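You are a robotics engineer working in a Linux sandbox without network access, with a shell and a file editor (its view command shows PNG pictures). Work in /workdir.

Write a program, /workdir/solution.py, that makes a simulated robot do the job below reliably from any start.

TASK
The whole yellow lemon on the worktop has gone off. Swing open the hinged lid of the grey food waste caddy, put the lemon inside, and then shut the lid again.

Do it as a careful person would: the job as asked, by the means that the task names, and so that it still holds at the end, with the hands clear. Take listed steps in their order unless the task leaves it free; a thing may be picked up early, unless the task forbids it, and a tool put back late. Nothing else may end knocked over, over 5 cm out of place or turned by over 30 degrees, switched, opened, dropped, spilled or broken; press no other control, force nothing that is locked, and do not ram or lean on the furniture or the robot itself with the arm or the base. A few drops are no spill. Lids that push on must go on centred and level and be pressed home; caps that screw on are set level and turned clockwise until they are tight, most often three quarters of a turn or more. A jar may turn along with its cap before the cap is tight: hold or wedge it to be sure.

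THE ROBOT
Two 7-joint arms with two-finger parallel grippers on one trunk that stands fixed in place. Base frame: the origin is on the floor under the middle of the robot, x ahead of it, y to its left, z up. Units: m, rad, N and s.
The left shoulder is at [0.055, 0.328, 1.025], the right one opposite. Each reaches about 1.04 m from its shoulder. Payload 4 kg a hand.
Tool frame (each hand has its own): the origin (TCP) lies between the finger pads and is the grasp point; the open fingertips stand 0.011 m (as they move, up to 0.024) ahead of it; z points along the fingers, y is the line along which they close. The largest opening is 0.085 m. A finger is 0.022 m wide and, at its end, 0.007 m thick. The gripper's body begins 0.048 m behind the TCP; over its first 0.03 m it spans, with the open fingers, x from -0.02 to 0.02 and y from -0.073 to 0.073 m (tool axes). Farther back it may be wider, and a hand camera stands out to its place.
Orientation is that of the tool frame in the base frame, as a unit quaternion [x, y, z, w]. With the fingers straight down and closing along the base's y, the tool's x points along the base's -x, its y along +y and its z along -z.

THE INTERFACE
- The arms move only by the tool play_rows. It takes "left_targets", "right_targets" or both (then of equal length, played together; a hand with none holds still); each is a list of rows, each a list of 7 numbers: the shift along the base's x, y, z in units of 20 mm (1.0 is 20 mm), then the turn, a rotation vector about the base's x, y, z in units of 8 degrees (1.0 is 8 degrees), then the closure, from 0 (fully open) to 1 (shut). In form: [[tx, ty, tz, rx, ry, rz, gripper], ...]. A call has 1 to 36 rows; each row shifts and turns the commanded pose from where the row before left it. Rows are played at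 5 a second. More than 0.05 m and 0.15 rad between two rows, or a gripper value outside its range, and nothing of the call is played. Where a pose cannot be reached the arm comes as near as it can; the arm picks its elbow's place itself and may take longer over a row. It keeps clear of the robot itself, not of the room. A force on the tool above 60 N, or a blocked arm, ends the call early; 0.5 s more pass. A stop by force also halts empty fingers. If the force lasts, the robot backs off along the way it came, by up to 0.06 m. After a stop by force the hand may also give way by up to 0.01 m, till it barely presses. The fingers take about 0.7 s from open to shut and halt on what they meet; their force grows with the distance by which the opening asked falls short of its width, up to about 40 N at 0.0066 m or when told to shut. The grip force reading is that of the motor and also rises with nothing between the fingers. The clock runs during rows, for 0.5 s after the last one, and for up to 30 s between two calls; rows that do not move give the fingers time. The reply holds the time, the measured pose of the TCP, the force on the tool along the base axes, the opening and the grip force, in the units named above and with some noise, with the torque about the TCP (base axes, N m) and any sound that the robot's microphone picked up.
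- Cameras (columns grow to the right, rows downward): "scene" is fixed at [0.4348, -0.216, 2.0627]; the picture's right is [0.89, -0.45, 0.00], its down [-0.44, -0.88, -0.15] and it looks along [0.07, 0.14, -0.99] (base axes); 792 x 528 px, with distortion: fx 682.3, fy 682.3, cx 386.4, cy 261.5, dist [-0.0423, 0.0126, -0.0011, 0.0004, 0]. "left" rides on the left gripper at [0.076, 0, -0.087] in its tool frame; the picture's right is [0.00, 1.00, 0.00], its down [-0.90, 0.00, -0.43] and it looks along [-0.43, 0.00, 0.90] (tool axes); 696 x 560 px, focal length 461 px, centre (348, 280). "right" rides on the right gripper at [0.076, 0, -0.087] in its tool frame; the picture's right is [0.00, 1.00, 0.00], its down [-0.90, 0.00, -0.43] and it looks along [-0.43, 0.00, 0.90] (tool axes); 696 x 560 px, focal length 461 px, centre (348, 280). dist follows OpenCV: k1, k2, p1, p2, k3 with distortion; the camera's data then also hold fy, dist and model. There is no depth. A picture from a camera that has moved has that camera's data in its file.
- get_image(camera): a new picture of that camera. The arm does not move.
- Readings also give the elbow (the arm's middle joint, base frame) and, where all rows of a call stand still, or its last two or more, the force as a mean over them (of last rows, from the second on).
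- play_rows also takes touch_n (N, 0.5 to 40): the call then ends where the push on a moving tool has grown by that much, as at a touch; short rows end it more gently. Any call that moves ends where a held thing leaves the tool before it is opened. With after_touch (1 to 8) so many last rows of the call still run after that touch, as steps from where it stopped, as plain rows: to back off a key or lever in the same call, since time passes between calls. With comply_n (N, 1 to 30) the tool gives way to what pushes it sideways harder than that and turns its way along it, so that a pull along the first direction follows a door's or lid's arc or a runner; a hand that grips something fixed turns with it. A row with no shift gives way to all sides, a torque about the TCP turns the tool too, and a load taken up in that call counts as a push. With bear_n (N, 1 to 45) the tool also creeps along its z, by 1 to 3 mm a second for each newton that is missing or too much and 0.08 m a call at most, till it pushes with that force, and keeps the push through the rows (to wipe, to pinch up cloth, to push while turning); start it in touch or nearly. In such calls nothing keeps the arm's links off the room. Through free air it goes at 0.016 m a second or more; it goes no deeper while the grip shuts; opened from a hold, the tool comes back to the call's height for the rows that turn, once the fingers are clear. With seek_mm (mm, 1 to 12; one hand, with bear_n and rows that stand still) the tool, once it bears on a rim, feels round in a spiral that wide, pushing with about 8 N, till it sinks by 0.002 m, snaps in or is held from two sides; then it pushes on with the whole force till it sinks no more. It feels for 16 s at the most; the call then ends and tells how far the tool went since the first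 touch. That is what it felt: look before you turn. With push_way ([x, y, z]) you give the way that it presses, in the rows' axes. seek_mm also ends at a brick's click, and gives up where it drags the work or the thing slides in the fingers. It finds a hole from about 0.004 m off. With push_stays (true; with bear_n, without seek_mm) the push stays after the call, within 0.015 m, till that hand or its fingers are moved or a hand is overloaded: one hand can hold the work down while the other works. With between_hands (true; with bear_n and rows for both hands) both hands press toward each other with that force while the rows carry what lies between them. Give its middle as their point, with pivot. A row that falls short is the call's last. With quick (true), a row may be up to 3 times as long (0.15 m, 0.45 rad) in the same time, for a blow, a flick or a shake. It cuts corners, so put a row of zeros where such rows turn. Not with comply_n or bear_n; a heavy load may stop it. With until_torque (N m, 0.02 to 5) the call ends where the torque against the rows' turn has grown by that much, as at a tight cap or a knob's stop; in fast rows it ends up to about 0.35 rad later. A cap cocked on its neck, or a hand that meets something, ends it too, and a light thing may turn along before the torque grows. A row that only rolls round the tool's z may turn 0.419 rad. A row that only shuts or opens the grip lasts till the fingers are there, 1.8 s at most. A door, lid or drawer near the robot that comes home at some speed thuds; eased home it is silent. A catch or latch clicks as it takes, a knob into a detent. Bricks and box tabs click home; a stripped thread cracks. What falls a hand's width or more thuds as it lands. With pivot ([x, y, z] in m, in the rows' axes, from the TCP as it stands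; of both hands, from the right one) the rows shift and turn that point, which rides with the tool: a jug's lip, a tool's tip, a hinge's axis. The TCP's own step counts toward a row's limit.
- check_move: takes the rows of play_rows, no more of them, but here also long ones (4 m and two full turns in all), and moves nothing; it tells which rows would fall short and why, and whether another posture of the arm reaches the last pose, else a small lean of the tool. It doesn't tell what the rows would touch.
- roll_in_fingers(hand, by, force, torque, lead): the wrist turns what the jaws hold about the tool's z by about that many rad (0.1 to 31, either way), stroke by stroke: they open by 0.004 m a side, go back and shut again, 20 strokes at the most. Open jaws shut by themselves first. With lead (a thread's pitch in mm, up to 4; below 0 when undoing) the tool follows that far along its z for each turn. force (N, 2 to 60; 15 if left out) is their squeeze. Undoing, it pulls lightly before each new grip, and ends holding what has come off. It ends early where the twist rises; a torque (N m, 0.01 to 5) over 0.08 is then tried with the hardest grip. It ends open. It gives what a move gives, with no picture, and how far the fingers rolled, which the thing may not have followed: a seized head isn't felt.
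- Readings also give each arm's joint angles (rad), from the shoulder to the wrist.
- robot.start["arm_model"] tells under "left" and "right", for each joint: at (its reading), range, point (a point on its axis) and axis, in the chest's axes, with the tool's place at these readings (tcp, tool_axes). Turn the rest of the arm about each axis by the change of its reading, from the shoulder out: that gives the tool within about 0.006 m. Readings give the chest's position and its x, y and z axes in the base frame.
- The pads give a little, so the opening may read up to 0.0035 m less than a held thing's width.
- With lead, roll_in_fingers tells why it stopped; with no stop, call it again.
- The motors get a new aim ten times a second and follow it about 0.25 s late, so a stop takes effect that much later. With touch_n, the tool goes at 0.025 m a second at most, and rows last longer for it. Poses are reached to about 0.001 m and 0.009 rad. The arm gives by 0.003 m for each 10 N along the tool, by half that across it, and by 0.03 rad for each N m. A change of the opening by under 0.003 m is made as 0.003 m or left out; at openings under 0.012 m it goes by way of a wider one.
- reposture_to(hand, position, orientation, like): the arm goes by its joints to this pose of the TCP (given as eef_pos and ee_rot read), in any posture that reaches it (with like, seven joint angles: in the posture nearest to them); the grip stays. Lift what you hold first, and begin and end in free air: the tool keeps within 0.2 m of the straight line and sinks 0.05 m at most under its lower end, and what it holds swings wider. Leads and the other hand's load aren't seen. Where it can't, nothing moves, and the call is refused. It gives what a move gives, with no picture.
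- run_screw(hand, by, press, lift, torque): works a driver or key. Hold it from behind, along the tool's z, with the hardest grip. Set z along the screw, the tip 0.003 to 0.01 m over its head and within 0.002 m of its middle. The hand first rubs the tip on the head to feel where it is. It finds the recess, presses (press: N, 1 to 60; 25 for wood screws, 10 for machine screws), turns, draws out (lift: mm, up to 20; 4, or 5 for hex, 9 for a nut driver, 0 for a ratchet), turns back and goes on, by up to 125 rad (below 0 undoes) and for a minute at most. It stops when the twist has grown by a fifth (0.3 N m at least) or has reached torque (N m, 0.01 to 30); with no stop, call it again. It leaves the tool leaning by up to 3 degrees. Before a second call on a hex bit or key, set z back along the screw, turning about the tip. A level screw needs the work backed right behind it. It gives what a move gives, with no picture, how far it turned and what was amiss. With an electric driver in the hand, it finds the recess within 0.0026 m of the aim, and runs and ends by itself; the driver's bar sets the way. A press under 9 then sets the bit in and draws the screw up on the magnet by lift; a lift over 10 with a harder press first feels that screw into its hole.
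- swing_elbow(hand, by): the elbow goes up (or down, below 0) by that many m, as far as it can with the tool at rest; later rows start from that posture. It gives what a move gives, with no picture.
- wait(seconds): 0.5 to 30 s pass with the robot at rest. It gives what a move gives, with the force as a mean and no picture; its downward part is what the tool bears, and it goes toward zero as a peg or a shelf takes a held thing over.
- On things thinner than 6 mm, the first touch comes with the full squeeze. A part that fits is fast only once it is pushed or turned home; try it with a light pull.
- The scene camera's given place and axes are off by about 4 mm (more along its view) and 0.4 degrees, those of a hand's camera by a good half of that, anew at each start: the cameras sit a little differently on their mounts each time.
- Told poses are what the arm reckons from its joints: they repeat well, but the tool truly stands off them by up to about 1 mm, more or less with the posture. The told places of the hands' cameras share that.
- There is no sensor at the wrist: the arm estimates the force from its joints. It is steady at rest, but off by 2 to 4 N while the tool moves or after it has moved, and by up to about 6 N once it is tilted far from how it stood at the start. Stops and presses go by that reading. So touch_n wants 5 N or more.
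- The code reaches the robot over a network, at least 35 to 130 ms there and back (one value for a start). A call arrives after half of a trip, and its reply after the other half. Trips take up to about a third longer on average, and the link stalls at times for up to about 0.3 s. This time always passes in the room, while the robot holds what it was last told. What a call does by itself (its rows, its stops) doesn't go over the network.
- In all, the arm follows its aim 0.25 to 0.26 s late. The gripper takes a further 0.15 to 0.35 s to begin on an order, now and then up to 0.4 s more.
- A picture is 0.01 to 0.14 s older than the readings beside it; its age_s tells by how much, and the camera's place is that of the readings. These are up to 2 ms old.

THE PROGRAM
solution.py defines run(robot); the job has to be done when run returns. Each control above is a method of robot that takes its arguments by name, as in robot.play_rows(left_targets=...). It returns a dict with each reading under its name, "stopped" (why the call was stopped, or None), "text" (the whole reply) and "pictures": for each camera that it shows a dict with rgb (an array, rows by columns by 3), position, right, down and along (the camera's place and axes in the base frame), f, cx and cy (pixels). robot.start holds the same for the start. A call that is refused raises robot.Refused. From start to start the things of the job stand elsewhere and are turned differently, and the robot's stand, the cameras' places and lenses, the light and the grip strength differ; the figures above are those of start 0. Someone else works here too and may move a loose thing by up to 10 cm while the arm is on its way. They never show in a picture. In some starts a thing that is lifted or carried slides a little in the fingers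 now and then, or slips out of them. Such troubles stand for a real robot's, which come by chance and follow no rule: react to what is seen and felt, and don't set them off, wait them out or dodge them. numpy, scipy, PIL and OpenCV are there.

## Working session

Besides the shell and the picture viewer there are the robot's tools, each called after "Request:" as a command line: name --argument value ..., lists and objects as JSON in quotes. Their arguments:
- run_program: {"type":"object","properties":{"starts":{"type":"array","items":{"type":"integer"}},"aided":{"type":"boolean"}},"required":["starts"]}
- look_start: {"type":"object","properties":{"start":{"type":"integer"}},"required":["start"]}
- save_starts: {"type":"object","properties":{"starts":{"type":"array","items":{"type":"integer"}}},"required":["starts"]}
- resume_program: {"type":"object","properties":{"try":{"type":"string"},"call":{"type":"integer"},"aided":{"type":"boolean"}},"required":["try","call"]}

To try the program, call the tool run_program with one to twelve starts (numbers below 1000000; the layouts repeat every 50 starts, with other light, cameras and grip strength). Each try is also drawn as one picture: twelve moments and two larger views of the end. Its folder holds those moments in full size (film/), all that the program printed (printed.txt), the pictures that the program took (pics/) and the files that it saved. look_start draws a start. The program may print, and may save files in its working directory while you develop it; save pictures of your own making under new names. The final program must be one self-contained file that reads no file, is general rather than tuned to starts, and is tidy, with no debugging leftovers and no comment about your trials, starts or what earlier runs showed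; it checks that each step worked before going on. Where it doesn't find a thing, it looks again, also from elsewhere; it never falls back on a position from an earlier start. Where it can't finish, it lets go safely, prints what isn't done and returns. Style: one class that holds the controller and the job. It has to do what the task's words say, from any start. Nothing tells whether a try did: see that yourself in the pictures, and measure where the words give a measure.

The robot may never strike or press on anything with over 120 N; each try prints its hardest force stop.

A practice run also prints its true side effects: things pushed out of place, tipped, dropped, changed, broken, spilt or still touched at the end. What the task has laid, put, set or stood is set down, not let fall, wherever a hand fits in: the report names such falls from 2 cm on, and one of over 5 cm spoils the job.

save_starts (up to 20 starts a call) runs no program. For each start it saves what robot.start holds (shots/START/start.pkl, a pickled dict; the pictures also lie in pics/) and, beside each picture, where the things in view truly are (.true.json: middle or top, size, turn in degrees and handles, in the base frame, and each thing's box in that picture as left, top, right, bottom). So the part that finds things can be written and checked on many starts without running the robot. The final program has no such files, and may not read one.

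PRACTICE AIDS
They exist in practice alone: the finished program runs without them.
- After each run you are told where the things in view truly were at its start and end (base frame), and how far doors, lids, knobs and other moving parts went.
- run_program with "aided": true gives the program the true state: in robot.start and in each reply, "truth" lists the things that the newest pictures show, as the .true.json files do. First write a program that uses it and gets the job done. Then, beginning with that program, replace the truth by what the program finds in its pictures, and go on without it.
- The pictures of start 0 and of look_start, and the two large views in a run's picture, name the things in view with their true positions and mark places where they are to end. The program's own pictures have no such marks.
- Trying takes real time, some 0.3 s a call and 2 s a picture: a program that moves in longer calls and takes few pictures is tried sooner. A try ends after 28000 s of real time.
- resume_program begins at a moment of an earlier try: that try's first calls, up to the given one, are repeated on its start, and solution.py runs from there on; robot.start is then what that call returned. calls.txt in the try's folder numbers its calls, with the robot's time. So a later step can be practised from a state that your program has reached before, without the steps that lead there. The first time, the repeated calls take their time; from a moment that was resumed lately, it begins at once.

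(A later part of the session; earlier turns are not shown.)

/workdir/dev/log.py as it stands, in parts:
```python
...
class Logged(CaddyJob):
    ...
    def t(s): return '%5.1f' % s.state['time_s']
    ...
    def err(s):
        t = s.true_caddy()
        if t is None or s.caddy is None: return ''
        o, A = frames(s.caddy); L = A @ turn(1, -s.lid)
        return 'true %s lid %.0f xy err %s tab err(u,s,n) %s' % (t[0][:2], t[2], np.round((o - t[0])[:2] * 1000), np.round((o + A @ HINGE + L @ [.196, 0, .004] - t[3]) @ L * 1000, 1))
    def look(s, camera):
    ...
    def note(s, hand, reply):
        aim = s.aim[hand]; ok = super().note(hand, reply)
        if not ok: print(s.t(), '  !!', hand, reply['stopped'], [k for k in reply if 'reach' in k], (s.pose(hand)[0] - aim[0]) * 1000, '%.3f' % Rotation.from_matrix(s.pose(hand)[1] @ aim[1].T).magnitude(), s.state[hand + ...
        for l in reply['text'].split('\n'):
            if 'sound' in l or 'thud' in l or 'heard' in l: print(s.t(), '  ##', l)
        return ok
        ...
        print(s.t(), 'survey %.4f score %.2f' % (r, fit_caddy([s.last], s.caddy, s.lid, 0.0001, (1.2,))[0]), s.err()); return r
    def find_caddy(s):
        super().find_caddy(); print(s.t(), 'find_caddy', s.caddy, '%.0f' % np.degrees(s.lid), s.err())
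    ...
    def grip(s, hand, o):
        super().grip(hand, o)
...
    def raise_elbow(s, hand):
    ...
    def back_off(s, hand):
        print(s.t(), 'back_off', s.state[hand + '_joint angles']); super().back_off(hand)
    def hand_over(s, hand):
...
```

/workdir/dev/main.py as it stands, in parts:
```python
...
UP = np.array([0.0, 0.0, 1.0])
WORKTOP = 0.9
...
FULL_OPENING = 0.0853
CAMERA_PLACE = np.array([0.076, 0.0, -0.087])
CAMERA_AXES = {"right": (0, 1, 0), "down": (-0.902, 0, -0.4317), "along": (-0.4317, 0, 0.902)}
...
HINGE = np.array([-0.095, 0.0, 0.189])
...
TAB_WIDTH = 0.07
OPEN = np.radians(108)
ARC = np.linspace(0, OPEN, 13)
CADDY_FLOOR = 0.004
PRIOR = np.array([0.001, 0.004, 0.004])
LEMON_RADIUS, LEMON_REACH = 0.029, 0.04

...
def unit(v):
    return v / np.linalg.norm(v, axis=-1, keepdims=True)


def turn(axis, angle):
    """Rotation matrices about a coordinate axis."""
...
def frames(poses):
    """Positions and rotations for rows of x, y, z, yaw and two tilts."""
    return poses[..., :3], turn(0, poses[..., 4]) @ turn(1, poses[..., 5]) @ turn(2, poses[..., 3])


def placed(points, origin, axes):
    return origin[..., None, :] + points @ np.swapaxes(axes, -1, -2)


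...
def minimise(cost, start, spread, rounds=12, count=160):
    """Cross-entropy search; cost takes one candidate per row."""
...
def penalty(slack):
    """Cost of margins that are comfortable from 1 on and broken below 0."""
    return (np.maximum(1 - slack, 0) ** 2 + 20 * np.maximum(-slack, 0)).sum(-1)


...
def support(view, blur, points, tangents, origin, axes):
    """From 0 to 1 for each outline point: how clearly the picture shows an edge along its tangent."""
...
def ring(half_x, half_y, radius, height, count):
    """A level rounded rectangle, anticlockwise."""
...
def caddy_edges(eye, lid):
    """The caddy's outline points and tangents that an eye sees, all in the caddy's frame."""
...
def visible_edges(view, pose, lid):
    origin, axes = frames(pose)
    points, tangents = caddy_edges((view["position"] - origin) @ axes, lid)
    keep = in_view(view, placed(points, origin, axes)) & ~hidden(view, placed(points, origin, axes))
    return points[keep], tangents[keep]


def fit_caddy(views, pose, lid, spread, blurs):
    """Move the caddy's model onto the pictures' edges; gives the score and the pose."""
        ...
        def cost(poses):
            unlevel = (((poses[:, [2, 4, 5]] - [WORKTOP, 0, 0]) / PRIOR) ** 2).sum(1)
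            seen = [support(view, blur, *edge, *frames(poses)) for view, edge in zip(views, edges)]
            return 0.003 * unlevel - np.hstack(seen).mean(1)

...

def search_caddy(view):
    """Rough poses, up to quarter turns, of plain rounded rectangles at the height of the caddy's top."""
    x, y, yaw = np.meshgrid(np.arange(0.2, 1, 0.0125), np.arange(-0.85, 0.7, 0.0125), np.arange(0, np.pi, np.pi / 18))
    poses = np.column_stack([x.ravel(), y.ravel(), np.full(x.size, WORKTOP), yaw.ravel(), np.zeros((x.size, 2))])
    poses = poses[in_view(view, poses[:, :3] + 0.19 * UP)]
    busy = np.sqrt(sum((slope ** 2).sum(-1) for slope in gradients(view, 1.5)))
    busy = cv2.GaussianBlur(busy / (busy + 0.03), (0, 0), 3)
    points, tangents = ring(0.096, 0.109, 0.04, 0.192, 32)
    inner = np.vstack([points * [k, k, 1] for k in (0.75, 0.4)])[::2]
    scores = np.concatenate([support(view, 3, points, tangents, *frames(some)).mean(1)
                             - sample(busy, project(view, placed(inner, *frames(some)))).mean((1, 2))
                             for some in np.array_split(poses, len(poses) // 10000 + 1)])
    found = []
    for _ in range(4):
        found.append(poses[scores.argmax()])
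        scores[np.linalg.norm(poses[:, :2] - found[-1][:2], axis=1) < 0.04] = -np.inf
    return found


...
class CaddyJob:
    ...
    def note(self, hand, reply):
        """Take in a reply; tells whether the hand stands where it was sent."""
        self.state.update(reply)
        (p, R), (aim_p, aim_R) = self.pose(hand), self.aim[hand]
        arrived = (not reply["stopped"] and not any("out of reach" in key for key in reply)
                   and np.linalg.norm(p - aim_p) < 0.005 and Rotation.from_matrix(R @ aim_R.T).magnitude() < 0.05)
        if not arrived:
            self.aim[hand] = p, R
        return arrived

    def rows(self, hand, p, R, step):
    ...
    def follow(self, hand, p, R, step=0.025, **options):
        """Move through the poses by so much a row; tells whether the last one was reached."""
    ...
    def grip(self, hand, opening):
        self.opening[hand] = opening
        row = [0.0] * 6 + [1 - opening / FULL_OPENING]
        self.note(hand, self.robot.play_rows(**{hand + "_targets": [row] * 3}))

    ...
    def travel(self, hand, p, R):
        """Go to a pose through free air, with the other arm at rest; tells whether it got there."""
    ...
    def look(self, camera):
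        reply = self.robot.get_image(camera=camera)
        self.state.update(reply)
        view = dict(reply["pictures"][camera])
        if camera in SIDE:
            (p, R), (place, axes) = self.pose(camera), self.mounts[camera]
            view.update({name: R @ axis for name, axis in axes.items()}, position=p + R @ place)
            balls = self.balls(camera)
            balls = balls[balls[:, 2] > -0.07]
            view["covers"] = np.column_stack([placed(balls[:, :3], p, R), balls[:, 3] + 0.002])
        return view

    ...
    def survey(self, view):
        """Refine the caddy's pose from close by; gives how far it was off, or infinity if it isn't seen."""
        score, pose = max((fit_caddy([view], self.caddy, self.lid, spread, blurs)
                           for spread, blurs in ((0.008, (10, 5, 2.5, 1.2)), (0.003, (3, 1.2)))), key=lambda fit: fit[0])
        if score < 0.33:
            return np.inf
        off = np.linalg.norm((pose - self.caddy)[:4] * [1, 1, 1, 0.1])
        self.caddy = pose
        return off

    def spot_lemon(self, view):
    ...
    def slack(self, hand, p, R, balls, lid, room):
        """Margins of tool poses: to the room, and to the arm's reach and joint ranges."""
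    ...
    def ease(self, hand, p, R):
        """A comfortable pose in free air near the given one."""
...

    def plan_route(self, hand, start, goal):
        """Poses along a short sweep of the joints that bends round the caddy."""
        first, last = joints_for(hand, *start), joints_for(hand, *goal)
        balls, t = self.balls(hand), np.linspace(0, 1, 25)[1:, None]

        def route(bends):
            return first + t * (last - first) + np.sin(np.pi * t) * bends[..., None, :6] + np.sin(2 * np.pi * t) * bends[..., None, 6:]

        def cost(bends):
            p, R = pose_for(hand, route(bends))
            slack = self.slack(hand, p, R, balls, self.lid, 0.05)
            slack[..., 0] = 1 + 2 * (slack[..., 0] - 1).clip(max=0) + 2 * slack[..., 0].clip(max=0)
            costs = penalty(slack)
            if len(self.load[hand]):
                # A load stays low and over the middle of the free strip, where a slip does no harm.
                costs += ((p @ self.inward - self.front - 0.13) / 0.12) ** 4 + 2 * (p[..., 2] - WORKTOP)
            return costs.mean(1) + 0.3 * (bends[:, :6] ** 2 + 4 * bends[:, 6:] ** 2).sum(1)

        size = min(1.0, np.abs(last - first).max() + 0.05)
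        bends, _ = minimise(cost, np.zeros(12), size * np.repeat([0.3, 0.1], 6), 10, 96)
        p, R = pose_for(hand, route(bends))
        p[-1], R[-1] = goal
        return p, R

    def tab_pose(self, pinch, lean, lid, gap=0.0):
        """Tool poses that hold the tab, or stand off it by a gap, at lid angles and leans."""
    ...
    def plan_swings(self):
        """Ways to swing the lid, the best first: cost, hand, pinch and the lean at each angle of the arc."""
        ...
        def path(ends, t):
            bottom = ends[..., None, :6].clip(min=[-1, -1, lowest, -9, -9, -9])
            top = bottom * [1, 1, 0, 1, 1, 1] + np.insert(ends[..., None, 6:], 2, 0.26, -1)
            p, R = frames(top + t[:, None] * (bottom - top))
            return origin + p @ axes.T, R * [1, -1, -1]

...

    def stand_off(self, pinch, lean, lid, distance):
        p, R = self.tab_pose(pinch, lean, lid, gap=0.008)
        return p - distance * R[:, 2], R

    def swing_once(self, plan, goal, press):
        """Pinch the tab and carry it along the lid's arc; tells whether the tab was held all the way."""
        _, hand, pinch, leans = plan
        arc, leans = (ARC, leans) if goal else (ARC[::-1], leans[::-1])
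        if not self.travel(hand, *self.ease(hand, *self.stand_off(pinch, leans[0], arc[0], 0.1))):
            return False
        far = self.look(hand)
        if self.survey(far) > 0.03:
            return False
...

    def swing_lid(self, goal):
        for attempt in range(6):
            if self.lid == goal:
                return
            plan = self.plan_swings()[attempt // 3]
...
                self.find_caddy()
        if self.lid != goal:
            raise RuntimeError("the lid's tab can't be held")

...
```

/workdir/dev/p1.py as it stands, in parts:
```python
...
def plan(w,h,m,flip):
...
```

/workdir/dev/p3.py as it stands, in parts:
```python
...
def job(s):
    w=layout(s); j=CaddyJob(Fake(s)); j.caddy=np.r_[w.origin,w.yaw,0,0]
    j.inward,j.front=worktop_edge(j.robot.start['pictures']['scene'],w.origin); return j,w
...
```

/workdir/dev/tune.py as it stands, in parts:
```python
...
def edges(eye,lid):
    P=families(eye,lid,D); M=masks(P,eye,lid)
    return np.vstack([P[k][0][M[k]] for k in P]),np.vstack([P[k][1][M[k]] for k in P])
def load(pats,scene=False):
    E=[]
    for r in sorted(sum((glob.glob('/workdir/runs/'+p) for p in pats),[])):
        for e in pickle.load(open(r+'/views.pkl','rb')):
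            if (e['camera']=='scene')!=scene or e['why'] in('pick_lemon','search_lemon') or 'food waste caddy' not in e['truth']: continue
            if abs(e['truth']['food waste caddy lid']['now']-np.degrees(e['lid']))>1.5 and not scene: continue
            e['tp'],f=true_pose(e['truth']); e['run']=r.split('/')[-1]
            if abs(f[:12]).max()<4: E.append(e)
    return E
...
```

```bash
cd /workdir && python3 - <<'EOF'
s=open('dev/main.py').read()
def rep(a,b,n=1):
    global s
    assert s.count(a)==n,(s.count(a),a)
    s=s.replace(a,b)
rep("/ PRIOR) ** 2","/ [0.001, 0.004, 0.004]) ** 2"); rep("PRIOR = np.array([0.001, 0.004, 0.004])\n","")
rep('''def search_caddy(view):
    """Rough poses, up to quarter turns, of plain rounded rectangles at the height of the caddy's top."""
    x, y, yaw = np.meshgrid(np.arange(0.2, 1, 0.0125), np.arange(-0.85, 0.7, 0.0125), np.arange(0, np.pi, np.pi / 18))
    poses = np.column_stack([x.ravel(), y.ravel(), np.full(x.size, WORKTOP), yaw.ravel(), np.zeros((x.size, 2))])
''','''def pose_grid(xs, ys, yaws):
    x, y, yaw = np.meshgrid(xs, ys, yaws)
    return np.column_stack([x.ravel(), y.ravel(), np.full(x.size, WORKTOP), yaw.ravel(), np.zeros((x.size, 2))])


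def peaks(poses, scores, apart):
    """The four best poses that lie so far apart."""
    found = []
    for _ in range(4):
        found.append(poses[scores.argmax()])
        scores = np.where(np.linalg.norm(poses[:, :2] - found[-1][:2], axis=1) < apart, -np.inf, scores)
    return found


def search_caddy(view):
    """Rough poses, up to quarter turns, of plain rounded rectangles at the height of the caddy's top."""
    poses = pose_grid(np.arange(0.2, 1, 0.0125), np.arange(-0.85, 0.7, 0.0125), np.arange(0, np.pi, np.pi / 18))
''')
rep('''    found = []
    for _ in range(4):
        found.append(poses[scores.argmax()])
        scores[np.linalg.norm(poses[:, :2] - found[-1][:2], axis=1) < 0.04] = -np.inf
    return found
''','''    return peaks(poses, scores, 0.04)
''')
rep('''        score, pose = max((fit_caddy([view], self.caddy, self.lid, spread, blurs)
                           for spread, blurs in ((0.008, (10, 5, 2.5, 1.2)), (0.003, (3, 1.2)))), key=lambda fit: fit[0])
        if score < 0.33:
            return np.inf
        off = np.linalg.norm((pose - self.caddy)[:4] * [1, 1, 1, 0.1])
        self.caddy = pose
        return off
''','''        edges, steps = visible_edges(view, self.caddy, self.lid), np.linspace(-0.03, 0.03, 21)
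        if len(edges[0]) < 20:
            return np.inf
        poses = pose_grid(self.caddy[0] + steps, self.caddy[1] + steps, self.caddy[3] + 3 * steps[::2])
        starts = peaks(poses, support(view, 3, *edges, *frames(poses)).mean(1), 0.005)
        score, pose = max((fit_caddy([view], start, self.lid, 0.002, (2.5, 1.2)) for start in starts), key=lambda fit: fit[0])
        if score < 0.36:
            return np.inf
        off = np.linalg.norm((pose - self.caddy)[:4] * [1, 1, 1, 0.1])
        self.caddy = pose
        return off

    def confirm(self, views):
        """Fit the caddy to all these pictures at once; tells whether the last one still shows it there."""
        _, self.caddy = fit_caddy(views, self.caddy, self.lid, 0.0015, (2.5, 1.2))
        return fit_caddy(views[-1:], self.caddy, self.lid, 0.0005, (1.2,))[0] > 0.3
''')
rep('''    def plan_route(self''','''    def viewpoint(self, hand, p, R):
        """A pose near the given one from which the hand's camera has the caddy's top and lid clear of the fingers."""
        balls, spread = self.balls(hand), np.array([0.06] * 3 + [0.15] * 3)
        corners = ring(0.096, 0.109, 0.04, 0.0, 8)[0] + [0.096, 0, 0]
        corners = placed(np.vstack([corners, corners @ turn(1, self.lid)]) + HINGE, *frames(self.caddy))

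        def poses(changes):
            shift, twist = frames(changes)
            return p + shift, twist @ R

        def cost(changes):
            places, turns = poses(changes)
            local = ((corners - places[:, None]) @ turns - CAMERA_PLACE) @ np.transpose(list(CAMERA_AXES.values()))
            x, y = np.moveaxis(local[..., :2] / local[..., 2:].clip(min=0.01), -1, 0)
            cut = (np.abs(x) - 0.66).clip(min=0) + (np.abs(y + 0.18) - 0.36).clip(min=0)
            return (penalty(self.slack(hand, places, turns, balls, self.lid, 0.07)) + 8 * cut.mean(1)
                    + 0.02 * ((changes / spread) ** 2).sum(1))

        return poses(minimise(cost, np.zeros(6), spread)[0])

    def plan_route(self''')
i=s.index('    def swing_once'); j=s.index('    def swing_lid')
s=s[:i]+'''    def reach_tab(self, hand, pinch, lean, press):
        """Bring the open fingers to the lid's rim on both sides of the tab, looking on the way."""
        if not self.travel(hand, *self.viewpoint(hand, *self.stand_off(pinch, lean, 0.1))):
            return False
        views = [self.look(hand)]
        if self.survey(views[0]) > 0.03 or not self.travel(hand, *self.ease(hand, *self.stand_off(pinch, lean, 0.09))):
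            return False
        views.append(self.look(hand))
        if not self.confirm(views):
            return False
        self.follow(hand, *self.stand_off(pinch, lean, 0.03), step=0.012)
        if not self.confirm(views + [self.look(hand)]):
            return False
        return (self.follow(hand, *self.stand_off(pinch, lean, 0.0), step=0.005)
                and self.follow(hand, *self.tab_pose(pinch, lean, self.lid, -press), step=0.002))

    def swing_once(self, plan, goal, press):
        """Pinch the tab and carry it along the lid's arc; tells whether the lid is then seen at its goal."""
        _, hand, pinch, leans = plan
        arc, leans = (ARC, leans) if goal else (ARC[::-1], leans[::-1])
        width = TAB_WIDTH * np.cos(pinch[1])
        held = self.reach_tab(hand, pinch, leans[0], press)
        if held:
            self.grip(hand, width - 0.006)
            held = abs(self.width(hand) - TAB_WIDTH) < 0.0035
        if held:
            angles = np.clip(arc, np.radians(0.5), OPEN - np.radians(1.5))
            p, R = self.tab_pose(pinch, leans, angles, -press / 2)
            held = self.follow(hand, p[1:-1], R[1:-1], step=0.01) and self.follow(hand, p[-1], R[-1], step=0.002)
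            held = held and abs(self.width(hand) - TAB_WIDTH) < 0.0035
        if held:
            self.lid = goal
        self.back_off(hand)
        return held and self.travel(hand, *self.viewpoint(hand, *self.aim[hand])) and self.survey(self.look(hand)) < 0.03

    def back_off(self, hand):
        """Open the fingers and take them away from the tab: outward from the hinge, then backward."""
        self.grip(hand, FULL_OPENING)
        (p, R), (origin, axes) = self.aim[hand], frames(self.caddy)
        outward = unit((p - origin) @ axes * [1, 0, 1] - HINGE) @ axes.T
        self.follow(hand, [p + 0.008 * outward, p + 0.008 * outward - 0.03 * R[:, 2]], [R, R], step=0.006)
        self.follow(hand, *self.ease(hand, p + 0.008 * outward - 0.08 * R[:, 2], R), step=0.015)

'''+s[j:]
rep('''    def stand_off(self, pinch, lean, lid, distance):
        p, R = self.tab_pose(pinch, lean, lid, gap=0.008)''','''    def stand_off(self, pinch, lean, distance):
        p, R = self.tab_pose(pinch, lean, self.lid, gap=0.008)''')
rep('''            if not (self.swing_once(plan, goal, 0.001 + 0.0005 * attempt) and self.survey(self.look(plan[1])) < 0.025):''','''            if not self.swing_once(plan, goal, 0.0015 + 0.0005 * (attempt % 3)):''')
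rep('''        (p, R), (aim_p, aim_R) = self.pose(hand), self.aim[hand]
        arrived = (not reply["stopped"] and not any("out of reach" in key for key in reply)
                   and np.linalg.norm(p - aim_p) < 0.005 and Rotation.from_matrix(R @ aim_R.T).magnitude() < 0.05)
        if not arrived:
            self.aim[hand] = p, R
        return arrived
''','''        (p, R), (aim_p, aim_R) = self.pose(hand), self.aim[hand]
        arrived = (not reply["stopped"] and not any("out of reach" in key for key in reply)
                   and np.linalg.norm(p - aim_p) < 0.01 and Rotation.from_matrix(R @ aim_R.T).magnitude() < 0.08)
        if not arrived:
            self.aim[hand] = p, R
        return arrived
''')
rep('''            (p, R), (place, axes) = self.pose(camera), self.mounts[camera]
''','''            (p, R), (place, axes) = self.pose(camera), self.mounts[camera]
            self.aim[camera] = p, R
''')
open('dev/main.py','w').write(s)

s=open('dev/log.py').read()
rep("        if not ok: print(s.t(), '  !!', hand, reply['stopped'], [k for k in reply if 'reach' in k],","        if not ok or np.linalg.norm(s.pose(hand)[0] - aim[0]) > .003: print(s.t(), '  !!' if not ok else '  ..', hand, reply['stopped'], [(k, reply[k]) for k in reply if not k.startswith(('left_', 'right_', 'chest', 'time', 'text', 'pict', 'truth', 'stopped'))], s.state[hand + '_wrist_force'],")
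rep('''    def find_caddy(s):''','''    def confirm(s, views):
        r = super().confirm(views)
        print(s.t(), 'confirm', r, 'score %.2f' % fit_caddy(views[-1:], s.caddy, s.lid, 0.0005, (1.2,))[0], s.err()); return r
    def find_caddy(s):''')
rep("L @ [.196, 0, .004]","L @ [.1965, 0, .004]")
rep("if o < .08: print(s.t(), 'grip', hand, '%.4f' % o, s.width(hand), s.state[hand + '_grasp_force'], s.state[hand + '_wrist_force'], s.err() if o > .06 and o < .07 else '')","if o < .08: print(s.t(), 'grip', hand, '%.4f' % o, s.width(hand), s.state[hand + '_grasp_force'], s.state[hand + '_wrist_force'])")
rep("print(s.t(), 'back_off', s.state[hand + '_joint angles'])","print(s.t(), 'back_off', s.width(hand), s.state[hand + '_wrist_force'], s.state[hand + '_joint angles'])")
open('dev/log.py','w').write(s)
EOF
cat dev/main.py dev/log.py > solution.py
cat > dev/p4.py <<'EOF'
import sys; sys.path.insert(0,'/workdir/dev')
from p3 import *
for s in range(30):
    j,w=job(s); c,h,pinch,leans=j.plan_swings()[0]; out=[]
    for lid,lean in ((0.,leans[0]),(OPEN,leans[-1])):
        j.lid=lid; p0,R0=j.stand_off(pinch,lean,.1); p,R=j.viewpoint(h,p0,R0)
        v=dict(j.robot.start['pictures'][h],position=p+R@CAMERA_PLACE,**{k:R@a for k,a in CAMERA_AXES.items()}); b=j.balls(h); b=b[b[:,2]>-.07]; v['covers']=np.c_[placed(b[:,:3],p,R),b[:,3]+.002]
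        o,A=frames(j.caddy); n=len(caddy_edges((v['position']-o)@A,lid)[0]); m=len(visible_edges(v,j.caddy,lid)[0])
        out.append('d %.2f move %.2f rot %2.0f seen %3d/%3d slack %.2f'%(np.linalg.norm(v['position']-o-.19*UP),np.linalg.norm(p-p0),np.degrees(Rotation.from_matrix(R@R0.T).magnitude()),m,n,j.slack(h,p,R,j.balls(h),lid,.07).min()))
    print(s,h,*out,sep=' | ')
EOF
python3 dev/p4.py; sed -i "s/e\['why'\] in('pick_lemon','search_lemon')/e['why'] in('pick_lemon','search_lemon','spot_lemon','sees_lemon_inside')/" dev/tune.py; time python3 dev/ev.py '014*' '015*' | grep -v "joint" | grep -e BAD -e '^\['
```

```text
0 | right | d 0.27 move 0.15 rot  3 seen 152/161 slack 0.98 | d 0.46 move 0.00 rot  0 seen 309/309 slack 1.26
1 | right | d 0.28 move 0.13 rot  8 seen 175/175 slack 0.96 | d 0.41 move 0.10 rot 17 seen 177/196 slack 0.83
2 | left | d 0.28 move 0.14 rot  7 seen 173/174 slack 0.99 | d 0.45 move 0.02 rot  3 seen 203/226 slack 0.98
3 | right | d 0.29 move 0.03 rot  2 seen 159/159 slack 1.53 | d 0.47 move 0.20 rot 14 seen 311/311 slack 0.98
4 | right | d 0.32 move 0.00 rot  0 seen  75/ 75 slack 1.31 | d 0.23 move 0.22 rot  6 seen 262/268 slack 1.19
5 | right | d 0.28 move 0.13 rot 12 seen 163/164 slack 0.97 | d 0.44 move 0.04 rot 12 seen 224/242 slack 0.87
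6 | right | d 0.32 move 0.00 rot  0 seen  82/ 82 slack 1.06 | d 0.23 move 0.23 rot  1 seen 266/268 slack 1.20
7 | right | d 0.27 move 0.13 rot  5 seen 148/173 slack 1.24 | d 0.43 move 0.06 rot 19 seen 178/186 slack 0.73
8 | right | d 0.29 move 0.03 rot  3 seen 159/159 slack 1.54 | d 0.46 move 0.20 rot 15 seen 312/312 slack 1.02
9 | right | d 0.27 move 0.14 rot  5 seen 162/184 slack 0.98 | d 0.42 move 0.08 rot 13 seen 165/200 slack 0.90
10 | right | d 0.31 move 0.01 rot  1 seen  75/ 75 slack 0.99 | d 0.23 move 0.23 rot  5 seen 263/268 slack 1.19
11 | right | d 0.29 move 0.03 rot  3 seen 159/159 slack 1.54 | d 0.47 move 0.19 rot 14 seen 311/311 slack 1.00
12 | right | d 0.27 move 0.12 rot  9 seen 157/164 slack 0.99 | d 0.43 move 0.04 rot 12 seen 202/219 slack 0.86
13 | right | d 0.27 move 0.14 rot  4 seen 154/163 slack 1.00 | d 0.46 move 0.00 rot  0 seen 271/271 slack 1.05
14 | right | d 0.30 move 0.05 rot 10 seen 156/160 slack 0.91 | d 0.29 move 0.27 rot 17 seen 263/271 slack 0.88
15 | right | d 0.27 move 0.11 rot  9 seen 167/173 slack 1.02 | d 0.44 move 0.01 rot 13 seen 244/259 slack 0.87
16 | right | d 0.28 move 0.15 rot  6 seen 154/164 slack 1.00 | d 0.46 move 0.00 rot  0 seen 257/257 slack 1.37
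17 | right | d 0.28 move 0.14 rot  3 seen 159/165 slack 1.01 | d 0.46 move 0.00 rot  0 seen 257/257 slack 1.37
18 | right | d 0.26 move 0.14 rot  4 seen 150/175 slack 1.06 | d 0.38 move 0.10 rot 20 seen 173/217 slack 0.74
19 | right | d 0.27 move 0.11 rot  7 seen 160/165 slack 1.00 | d 0.41 move 0.06 rot 14 seen 161/177 slack 0.82
20 | right | d 0.28 move 0.13 rot  7 seen 168/168 slack 0.99 | d 0.44 move 0.02 rot  3 seen 214/241 slack 0.97
21 | right | d 0.28 move 0.14 rot  7 seen 170/172 slack 1.02 | d 0.45 move 0.02 rot  3 seen 217/243 slack 0.98
22 | right | d 0.32 move 0.00 rot  0 seen  75/ 75 slack 1.19 | d 0.24 move 0.23 rot  1 seen 268/268 slack 1.26
23 | right | d 0.29 move 0.02 rot  2 seen 159/159 slack 1.55 | d 0.46 move 0.21 rot 15 seen 306/306 slack 0.98
24 | right | d 0.32 move 0.00 rot  0 seen  75/ 75 slack 1.28 | d 0.23 move 0.23 rot  5 seen 254/268 slack 1.15
25 | right | d 0.27 move 0.15 rot  7 seen 154/161 slack 0.97 | d 0.45 move 0.01 rot  1 seen 289/289 slack 1.00
26 | right | d 0.27 move 0.14 rot  6 seen 150/162 slack 0.99 | d 0.46 move 0.00 rot  0 seen 271/271 slack 1.56
27 | right | d 0.28 move 0.12 rot 10 seen 170/171 slack 1.00 | d 0.40 move 0.09 rot 19 seen 167/181 slack 0.81
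28 | right | d 0.27 move 0.14 rot  4 seen 151/161 slack 0.99 | d 0.46 move 0.00 rot  0 seen 280/280 slack 1.41
29 | right | d 0.32 move 0.01 rot  1 seen 164/164 slack 1.00 | d 0.23 move 0.22 rot  5 seen 262/268 slack 1.15
015_start1 223.7 swing_ 108 sc 0.42 [-3.   3.6 -3.  15. ] [-4.2  0.3 -6.9 96.2] [ -6.9  10.9 -22.1  92.6] BAD
015_start26  30.4 swing_ 0 sc 0.07 [ 2.8 -0.  -2.2 17.8] [ 2.7  0.  -1.8 17.6] [-10.7  -9.4  -2.5  -7.4] BAD
015_start26  32.8 swing_ 0 sc 0.41 [ 17.   23.1  -3.8 -27.2] [ 17.   23.   -3.5 -26.5] [  7.3 -24.1  -3.2 -47.1] BAD
015_start26 149.5 swing_ 0 sc 0.27 [ -8.4 -12.1  -0.   15.5] [-15.6   4.3  -0.    8.1] [ 8.5 13.4 -0.  -1.5] BAD
015_start3 124.5 swing_ 108 sc 0.50 [ 0.9 -1.6 -0.4  2.9] [-0.8 -8.2  0.9  4. ] [ 0.2 -1.6  0.1  1.8] BAD
[-0.701  0.534  0.113  6.503] [ 1.382  1.378  2.277 10.461] [ 3.925  4.275  6.502 33.945]
real	0m44.631s
user	0m43.761s
sys	0m1.944s
```

```bash
cd /workdir && python3 - <<'EOF'
s=open('dev/main.py').read()
a='''            return (penalty(self.slack(hand, places, turns, balls, self.lid, 0.07)) + 8 * cut.mean(1)
                    + 0.02 * ((changes / spread) ** 2).sum(1))
'''
b='''            low = (0.65 - unit(places + turns @ CAMERA_PLACE - corners[:8].mean(0))[:, 2]).clip(min=0)
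            return (penalty(self.slack(hand, places, turns, balls, self.lid, 0.07)) + 8 * cut.mean(1) + 8 * low ** 2
                    + 0.02 * ((changes / spread) ** 2).sum(1))
'''
assert a in s
s=s.replace(a,b).replace("return poses(minimise(cost, np.zeros(6), spread)[0])","return poses(minimise(cost, np.zeros(6), 2 * spread, 20)[0])")
s=s.replace("from which the hand's camera has the caddy's top and lid clear of the fingers.","from which the camera looks down on the caddy's top and lid, past the fingers.")
open('dev/main.py','w').write(s)
EOF
cat dev/main.py dev/log.py > solution.py; python3 dev/p4.py
```

```text
0 | right | d 0.27 move 0.14 rot  3 seen 152/160 slack 0.98 | d 0.46 move 0.00 rot  0 seen 309/309 slack 1.26
1 | right | d 0.28 move 0.13 rot  9 seen 170/170 slack 0.99 | d 0.41 move 0.04 rot 34 seen 159/182 slack 0.89
2 | left | d 0.28 move 0.14 rot  7 seen 173/174 slack 0.99 | d 0.45 move 0.02 rot  3 seen 203/226 slack 0.98
3 | right | d 0.29 move 0.03 rot  3 seen 159/159 slack 1.56 | d 0.47 move 0.19 rot 15 seen 311/311 slack 0.99
4 | right | d 0.35 move 0.18 rot 38 seen 161/161 slack 1.77 | d 0.35 move 0.23 rot 29 seen 241/273 slack 1.51
5 | right | d 0.27 move 0.13 rot 12 seen 164/164 slack 0.96 | d 0.44 move 0.03 rot 12 seen 225/242 slack 0.87
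6 | right | d 0.35 move 0.16 rot 28 seen 161/161 slack 1.63 | d 0.37 move 0.24 rot 25 seen 252/271 slack 1.48
7 | right | d 0.27 move 0.13 rot  5 seen 148/173 slack 1.27 | d 0.43 move 0.04 rot 25 seen 186/210 slack 0.71
8 | right | d 0.29 move 0.03 rot  3 seen 159/159 slack 1.55 | d 0.46 move 0.20 rot 14 seen 312/312 slack 0.99
9 | right | d 0.27 move 0.14 rot  4 seen 162/184 slack 1.00 | d 0.43 move 0.06 rot 36 seen 172/201 slack 0.98
10 | right | d 0.35 move 0.18 rot 38 seen 161/161 slack 1.08 | d 0.37 move 0.24 rot 22 seen 252/272 slack 0.97
11 | right | d 0.29 move 0.03 rot  3 seen 159/159 slack 1.56 | d 0.47 move 0.19 rot 15 seen 310/310 slack 0.99
12 | right | d 0.27 move 0.11 rot  9 seen 165/167 slack 0.98 | d 0.43 move 0.04 rot 12 seen 204/220 slack 0.87
13 | right | d 0.27 move 0.14 rot  3 seen 153/162 slack 0.99 | d 0.46 move 0.00 rot  0 seen 271/271 slack 1.05
14 | right | d 0.28 move 0.13 rot 25 seen 160/160 slack 0.90 | d 0.34 move 0.24 rot 18 seen 264/287 slack 0.83
15 | right | d 0.27 move 0.11 rot  8 seen 167/173 slack 1.00 | d 0.44 move 0.01 rot 12 seen 244/259 slack 0.86
16 | right | d 0.27 move 0.14 rot  6 seen 155/164 slack 1.00 | d 0.46 move 0.00 rot  0 seen 257/257 slack 1.37
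17 | right | d 0.28 move 0.14 rot  4 seen 158/164 slack 1.00 | d 0.46 move 0.00 rot  0 seen 257/257 slack 1.37
18 | right | d 0.26 move 0.14 rot  4 seen 154/176 slack 1.00 | d 0.43 move 0.07 rot 52 seen 180/213 slack 0.91
19 | right | d 0.27 move 0.11 rot  8 seen 166/173 slack 1.00 | d 0.42 move 0.05 rot 15 seen 165/183 slack 0.82
20 | right | d 0.27 move 0.13 rot  7 seen 168/168 slack 0.99 | d 0.44 move 0.02 rot  3 seen 215/240 slack 0.97
21 | right | d 0.28 move 0.14 rot  7 seen 168/173 slack 0.99 | d 0.45 move 0.02 rot  3 seen 218/242 slack 0.98
22 | right | d 0.35 move 0.18 rot 38 seen 161/161 slack 1.33 | d 0.37 move 0.24 rot 23 seen 253/272 slack 1.08
23 | right | d 0.29 move 0.02 rot  2 seen 159/159 slack 1.55 | d 0.46 move 0.21 rot 15 seen 307/307 slack 0.99
24 | right | d 0.35 move 0.18 rot 38 seen 161/161 slack 1.60 | d 0.37 move 0.24 rot 23 seen 245/273 slack 1.34
25 | right | d 0.27 move 0.15 rot  7 seen 154/161 slack 0.97 | d 0.45 move 0.00 rot  1 seen 297/297 slack 1.00
26 | right | d 0.27 move 0.14 rot  6 seen 148/162 slack 1.00 | d 0.46 move 0.00 rot  0 seen 271/271 slack 1.56
27 | right | d 0.28 move 0.12 rot  9 seen 169/170 slack 0.99 | d 0.41 move 0.04 rot 28 seen 164/179 slack 0.84
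28 | right | d 0.27 move 0.14 rot  3 seen 151/161 slack 0.99 | d 0.46 move 0.00 rot  0 seen 280/280 slack 1.41
29 | right | d 0.34 move 0.14 rot 23 seen 161/161 slack 1.24 | d 0.36 move 0.24 rot 29 seen 250/270 slack 1.32
```

Request:
run_program --starts '[1,4,7,10,14,16,18,23,26,27,28,29]' --aided true

```text
start 1: the program ran to its end; ended at 352 s after 214 calls; force stops 0; side effects: none; picture: runs/016_start1/film.png
truly, at the start (base frame, m): food waste caddy lid middle [0.71, -0.321, 1.095], turned to -0.0 degrees (shut 0.0, open 108.0); lemon middle [0.617, 0.178, 0.928]; food waste caddy middle [0.71, -0.32, 0.994], turned 7.0 degrees; food waste caddy handle middle [0.698, -0.227, 1.053], turned to -94.0 degrees (shut -94.0, open 94.0)
truly, at the end (base frame, m): food waste caddy lid middle [0.692, -0.183, 1.179], turned to 108.0 degrees (shut 0.0, open 108.0); lemon middle [0.617, 0.178, 0.928]; food waste caddy middle [0.709, -0.313, 0.994], turned 8.0 degrees; food waste caddy handle middle [0.697, -0.22, 1.053], turned to -94.0 degrees (shut -94.0, open 94.0); spray rocker middle [0.997, 0.216, 1.151], turned to 0.0 degrees (shut 12.0, open 0.0); spray head middle [1.013, 0.204, 1.139], slid to -0.0 (shut 0.0, open 0.15); pause button middle [1.006, 0.21, 1.177], slid to -0.0 (shut 0.003, open 0.0); coupe glass middle [0.984, 0.271, 0.837], turned -90.0 degrees
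truly, parts that move: food waste caddy lid turns from 0 (shut) to 108 (open) degrees: -0 at the start, -0 to 108 on the way, 108 at the end; food waste caddy handle turns from -94 (shut) to 94 (open) degrees: -94 at the start, -94 to -94 on the way, -94 at the end; spray rocker turns from 12 (shut) to 0 (open) degrees: 0 at the start, 0 to 0 on the way, 0 at the end; pause button slides from 3 (shut) to 0 (open) mm: -0 at the start, -0 to -0 on the way, -0 at the end; spray head slides from 0 (shut) to 150 (open) mm: -0 at the start, -0 to -0 on the way, -0 at the end
-1.4, 1.068, 1.585, 1.499, 3.068]
344.4   !! right None [('right hand out of reach, approached as far as the arm can', 'row 1')] [2.7, 0.1, -1.0] [ 0.   0.  -0.1] 0.000 [0.353, 1.005, -1.4, 1.068, 1.585, 1.499, 3.068]
344.4 at right [0.618 0.117 1.051] elbow off 0.207 -> 0.207 [ 0.35  1.   -1.4   1.07  1.58  1.5   3.07]
345.3   !! right None [('right hand out of reach, approached as far as the arm can', 'row 1 (row 1: joint 7 at its end (1 is at the shoulder); short by 0.002 m and 0.105 rad)'), ("right joints allow a turn about the tool's z of", [6.109, 0.0])] [2.6, 0.1, -1.0] [ 26.251 -38.007   9.856] 2.473 [0.353, 1.005, -1.4, 1.068, 1.585, 1.499, 3.068]
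346.1   !! right None [('right hand out of reach, approached as far as the arm can', 'row 1')] [2.6, 0.0, -1.0] [ 0.   0.  -0.1] 0.000 [0.353, 1.005, -1.4, 1.068, 1.585, 1.499, 3.068]
346.1 at right [0.618 0.117 1.051] elbow off 0.207 -> 0.207 [ 0.35  1.   -1.4   1.07  1.58  1.5   3.07]
346.1 PICK right False 0.0852
347.0   !! right None [('right hand out of reach, approached as far as the arm can', 'row 1 (row 1: joint 7 at its end (1 is at the shoulder); short by 0.021 m and 0.017 rad)'), ("right joints allow a turn about the tool's z of", [6.109, 0.0])] [3.5, -0.2, -1.6] [  -5.084  515.705 -321.003] 0.556 [0.342, 1.0, -1.401, 1.082, 1.59, 1.491, 3.06]
347.9   !! right None [('right hand out of reach, approached as far as the arm can', 'row 1')] [3.5, -0.1, -1.7] [-0.1  0.2  0. ] 0.000 [0.344, 1.0, -1.401, 1.08, 1.59, 1.491, 3.06]
347.9 at right [0.62  0.115 1.054] elbow off 0.209 -> 0.209 [ 0.34  1.   -1.4   1.08  1.59  1.49  3.06]
347.9 find_caddy [ 0.71  -0.316  0.9    4.838 -0.002  0.002] 108 true [ 0.709 -0.313] lid 108 xy err [ 1. -3.] tab err(u,s,n) [-1.4  2.3 -1.5]
Not done: put the lemon inside, shut the lid (the lemon can't be brought into the caddy).
351.0   !! right None [('right hand out of reach, approached as far as the arm can', 'row 1 (row 1: joint 7 at its end (1 is at the shoulder); short by 0.021 m and 0.017 rad)'), ("right joints allow a turn about the tool's z of", [6.109, 0.0])] [2.7, 1.3, -2.0] [   0.961  491.799 -298.656] 0.556 [0.339, 0.995, -1.403, 1.08, 1.585, 1.491, 3.065]
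351.8   !! right None [('right hand out of reach, approached as far as the arm can', 'row 1')] [2.8, 1.3, -2.0] [-0.1  0.2 -0.4] 0.003 [0.339, 0.997, -1.403, 1.08, 1.585, 1.491, 3.065]
351.8 at right [0.62  0.113 1.056] elbow off 0.208 -> 0.208 [ 0.34  1.   -1.4   1.08  1.58  1.49  3.06]
END 351.8 cpu 39

start 4: the program ran to its end; ended at 157 s after 59 calls; force stops 0; side effects: none; picture: runs/016_start4/film.png
truly, at the start (base frame, m): food waste caddy lid middle [0.662, -0.244, 1.095], turned to -0.0 degrees (shut 0.0, open 108.0); lemon middle [0.725, 0.184, 0.928]; food waste caddy middle [0.663, -0.243, 0.994], turned -45.0 degrees; food waste caddy handle middle [0.729, -0.177, 1.053], turned to -94.0 degrees (shut -94.0, open 94.0)
truly, at the end (base frame, m): food waste caddy lid middle [0.661, -0.243, 1.095], turned to -0.0 degrees (shut 0.0, open 108.0); lemon middle [0.683, -0.266, 0.932]; food waste caddy middle [0.662, -0.242, 0.994], turned -46.0 degrees
truly, parts that move: food waste caddy lid turns from 0 (shut) to 108 (open) degrees: -0 at the start, -0 to 108 on the way, -0 at the end; food waste caddy handle turns from -94 (shut) to 94 (open) degrees: -94 at the start, -94 to -94 on the way, -94 at the end; pause button slides from 3 (shut) to 0 (open) mm: -0 at the start, -0 to -0 on the way, -0 at the end; spray rocker turns from 12 (shut) to 0 (open) degrees: 0 at the start, 0 to 0 on the way, 0 at the end; spray head slides from 0 (shut) to 150 (open) mm: -0 at the start, -0 to -0 on the way, -0 at the end; tap spout turns from -29 (shut) to 75 (open) degrees: -29.3 at the start, -29.3 to -29.3 on the way, -29.3 at the end; strainer knob slides from 0 (shut) to 4 (open) mm: 0 at the start, 0 to 0 on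 the way, 0 at the end
), -2.1) [0.725, 0.184, 0.928] 
 76.9 at right [0.69  0.122 1.023] elbow off 0.048 -> 0.048 [ 0.39  0.83 -0.35  0.89  0.03  0.9   0.44]
 76.9 lemon (array([0.724, 0.181, 0.929]), -2.09) [0.725, 0.184, 0.928] 
 78.5 at right [0.704 0.152 0.981] elbow off 0.046 -> 0.046 [ 0.44  0.93 -0.33  0.82  0.04  0.85  0.42]
 78.5 lemon (array([0.724, 0.181, 0.929]), -2.1) [0.725, 0.184, 0.928] 
 84.5 grip right 0.0000 0.05 40.1 [-0.8, -0.2, 1.5]
 86.3 PICK right True 0.05
 92.1 at right [ 0.643 -0.242  1.159] elbow off 0.038 -> 0.038 [-0.    0.62 -0.37  0.67  0.2   1.7   1.51]
 92.1 survey 0.0009 score 0.51 true [ 0.663 -0.24 ] lid 108 xy err [-0. -1.] tab err(u,s,n) [-0.8  2.7 -1.5]
103.5   .. right None [("right joints allow a turn about the tool's z of", [5.061, -1.745])] [1.5, 1.2, 3.0] [1.693 1.209 3.484] 0.008 [-0.038, 0.791, -0.368, 1.061, 0.276, 1.206, 1.471]
105.9   .. right None [("right joints allow a turn about the tool's z of", [5.061, -1.745])] [2.1, 0.8, -0.9] [1.493 1.309 3.984] 0.007 [-0.038, 0.791, -0.367, 1.058, 0.276, 1.211, 1.471]
105.9 grip right 0.0720 0.0722 0.1 [2.1, 0.8, -0.9]
105.9 set_down [ 0.685 -0.245  0.953] [ 0.686 -0.245  0.943] tilt 7
111.8 inside True [0.685, -0.265, 0.932]
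111.8 PUT right True [0.685, -0.265, 0.932] true [ 0.663 -0.24 ] lid 108 xy err [-0. -1.] tab err(u,s,n) [-0.8  2.7 -1.5]
111.8 SWING 0.7 right [0.009 0.    1.   ] [ -90. -130. -160. -190.]
121.9 at right [ 0.525 -0.343  1.293] elbow off 0.004 -> 0.004 [-0.45  0.04  0.12  1.4  -0.88  1.43 -1.89]
121.9 survey 0.0017 score 0.59 true [ 0.663 -0.24 ] lid 108 xy err [1. 0.] tab err(u,s,n) [-0.4  1.1  2.9]
125.2 at right [ 0.708 -0.196  1.304] elbow off 0.014 -> 0.014 [-0.25  0.32 -0.09  1.49 -1.53  0.92 -1.39]
125.2 confirm True score 0.57 true [ 0.663 -0.24 ] lid 108 xy err [-0. -1.] tab err(u,s,n) [-0.   1.3 -0.6]
127.0 confirm True score 0.54 true [ 0.663 -0.24 ] lid 108 xy err [-0. -1.] tab err(u,s,n) [ 0.2  1.2 -1.3]
132.8 grip right 0.0640 0.0699 41.1 [1.7, 0.2, -2.9]
143.7 back_off 0.0699 [-0.4, -0.8, -1.4] [-0.639, 0.552, -0.042, 2.108, -1.728, 1.459, -0.475]
151.4 at right [ 0.535 -0.37   1.27 ] elbow off 0.004 -> 0.004 [-0.51  0.04  0.09  1.48 -0.88  1.34 -1.73]
151.4 survey 0.0011 score 0.52 true [ 0.662 -0.242] lid -0 xy err [2. 2.] tab err(u,s,n) [-2.9  0.8  1.5]
151.4 swing True
Done: the lemon lies in the caddy and the lid is shut.
156.9 at right [ 0.138 -0.678  1.177] elbow off 0.008 -> 0.008 [-0.87 -0.02  0.48  1.47  0.01  1.54 -0.  ]
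END 156.9 cpu 10

start 7: the program ran to its end; ended at 210 s after 91 calls; force stops 0; side effects: none; picture: runs/016_start7/film.png
truly, at the start (base frame, m): food waste caddy lid middle [0.424, -0.526, 1.096], turned to -0.0 degrees (shut 0.0, open 108.0); lemon middle [0.669, -0.226, 0.928]; food waste caddy middle [0.424, -0.527, 0.995], turned 144.0 degrees; food waste caddy handle middle [0.368, -0.602, 1.054], turned to -94.0 degrees (shut -94.0, open 94.0); sponge middle [0.414, -0.824, 0.914]; greasy plate middle [0.159, -1.036, 0.91], turned -135.0 degrees
truly, at the end (base frame, m): food waste caddy lid middle [0.403, -0.494, 1.095], turned to -0.0 degrees (shut 0.0, open 108.0); food waste caddy middle [0.403, -0.495, 0.994], turned 150.0 degrees; food waste caddy handle middle [0.356, -0.576, 1.053], turned to -94.0 degrees (shut -94.0, open 94.0); sponge middle [0.414, -0.824, 0.914]; greasy plate middle [0.159, -1.036, 0.91], turned -135.0 degrees
truly, parts that move: food waste caddy lid turns from 0 (shut) to 108 (open) degrees: -0 at the start, -0 to 108 on the way, -0 at the end; food waste caddy handle turns from -94 (shut) to 94 (open) degrees: -94 at the start, -94 to -94 on the way, -94 at the end; pause button slides from 3 (shut) to 0 (open) mm: -0 at the start, -0 to -0 on the way, -0 at the end; spray rocker turns from 12 (shut) to 0 (open) degrees: 0 at the start, 0 to 0 on the way, 0 at the end; spray head slides from 0 (shut) to 150 (open) mm: -0 at the start, -0 to -0 on the way, -0 at the end; tap spout turns from -29 (shut) to 75 (open) degrees: -29.3 at the start, -29.3 to -29.3 on the way, -29.3 at the end
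9, -1.269]
114.6 swing False
118.8 at right [ 0.138 -0.677  1.177] elbow off 0.006 -> 0.006 [-1.71  0.01 -0.36  1.44  0.    1.55  0.  ]
118.8 find_caddy [ 0.401 -0.502  0.899  1.088 -0.002  0.003] 108 true [ 0.406 -0.496] lid 108 xy err [-5. -6.] tab err(u,s,n) [1.5 1.2 6.7]
118.8 inside False [0.669, -0.226, 0.928]
118.8 lemon (array([ 0.664, -0.233,  0.929]), 0.31) [0.669, -0.226, 0.928] 
132.7 at right [ 0.663 -0.234  1.041] elbow off 0.081 -> 0.040 [ 0.04  0.8  -0.34  0.71  0.24  1.65  0.05]
132.7 lemon (array([ 0.672, -0.225,  0.929]), -2.83) [0.669, -0.226, 0.928] 
134.2 at right [ 0.672 -0.224  0.992] elbow off 0.042 -> 0.042 [ 0.05  0.84 -0.33  0.78  0.25  1.54  0.03]
134.2 lemon (array([ 0.673, -0.224,  0.929]), -2.84) [0.669, -0.226, 0.928] 
140.3 grip right 0.0000 0.0504 34.9 [-0.1, -1.5, 2.7]
142.1 PICK right True 0.0501
147.5 at right [ 0.355 -0.496  1.159] elbow off 0.011 -> 0.011 [-0.69  0.07 -0.19  1.43  0.01  1.65  0.52]
147.5 survey 0.0075 score 0.58 true [ 0.406 -0.496] lid 108 xy err [-0. -0.] tab err(u,s,n) [-0.1 -0.3  0.3]
162.2 grip right 0.0720 0.072 0.2 [0.3, -0.3, 0.5]
162.2 set_down [ 0.393 -0.493  0.953] [ 0.394 -0.493  0.939] tilt 0
168.5 inside True [0.389, -0.494, 0.932]
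168.5 PUT right True [0.389, -0.494, 0.932] true [ 0.406 -0.496] lid 108 xy err [-0. -0.] tab err(u,s,n) [-0.1 -0.3  0.3]
168.5 SWING 1.5 right [-0.009 -0.244  1.   ] [  5. -15. -35. -45.]
173.5 at right [ 0.235 -0.692  1.244] elbow off 0.003 -> 0.003 [-1.69  0.4   0.03  1.18 -0.93  2.05  2.27]
173.5 survey 0.0022 score 0.44 true [ 0.406 -0.496] lid 108 xy err [0. 1.] tab err(u,s,n) [ 0.5 -0.9 -1.5]
177.0 at right [ 0.284 -0.691  1.324] elbow off 0.060 -> 0.060 [-1.84  0.56 -0.53  0.88 -0.94  2.04  1.78]
177.0 confirm True score 0.53 true [ 0.406 -0.496] lid 108 xy err [1. 1.] tab err(u,s,n) [ 0.7 -0.8 -1.2]
178.9 confirm True score 0.56 true [ 0.406 -0.496] lid 108 xy err [1. 1.] tab err(u,s,n) [ 0.7 -0.2 -1. ]
185.1 grip right 0.0619 0.0699 35.5 [2.4, -0.6, 7.9]
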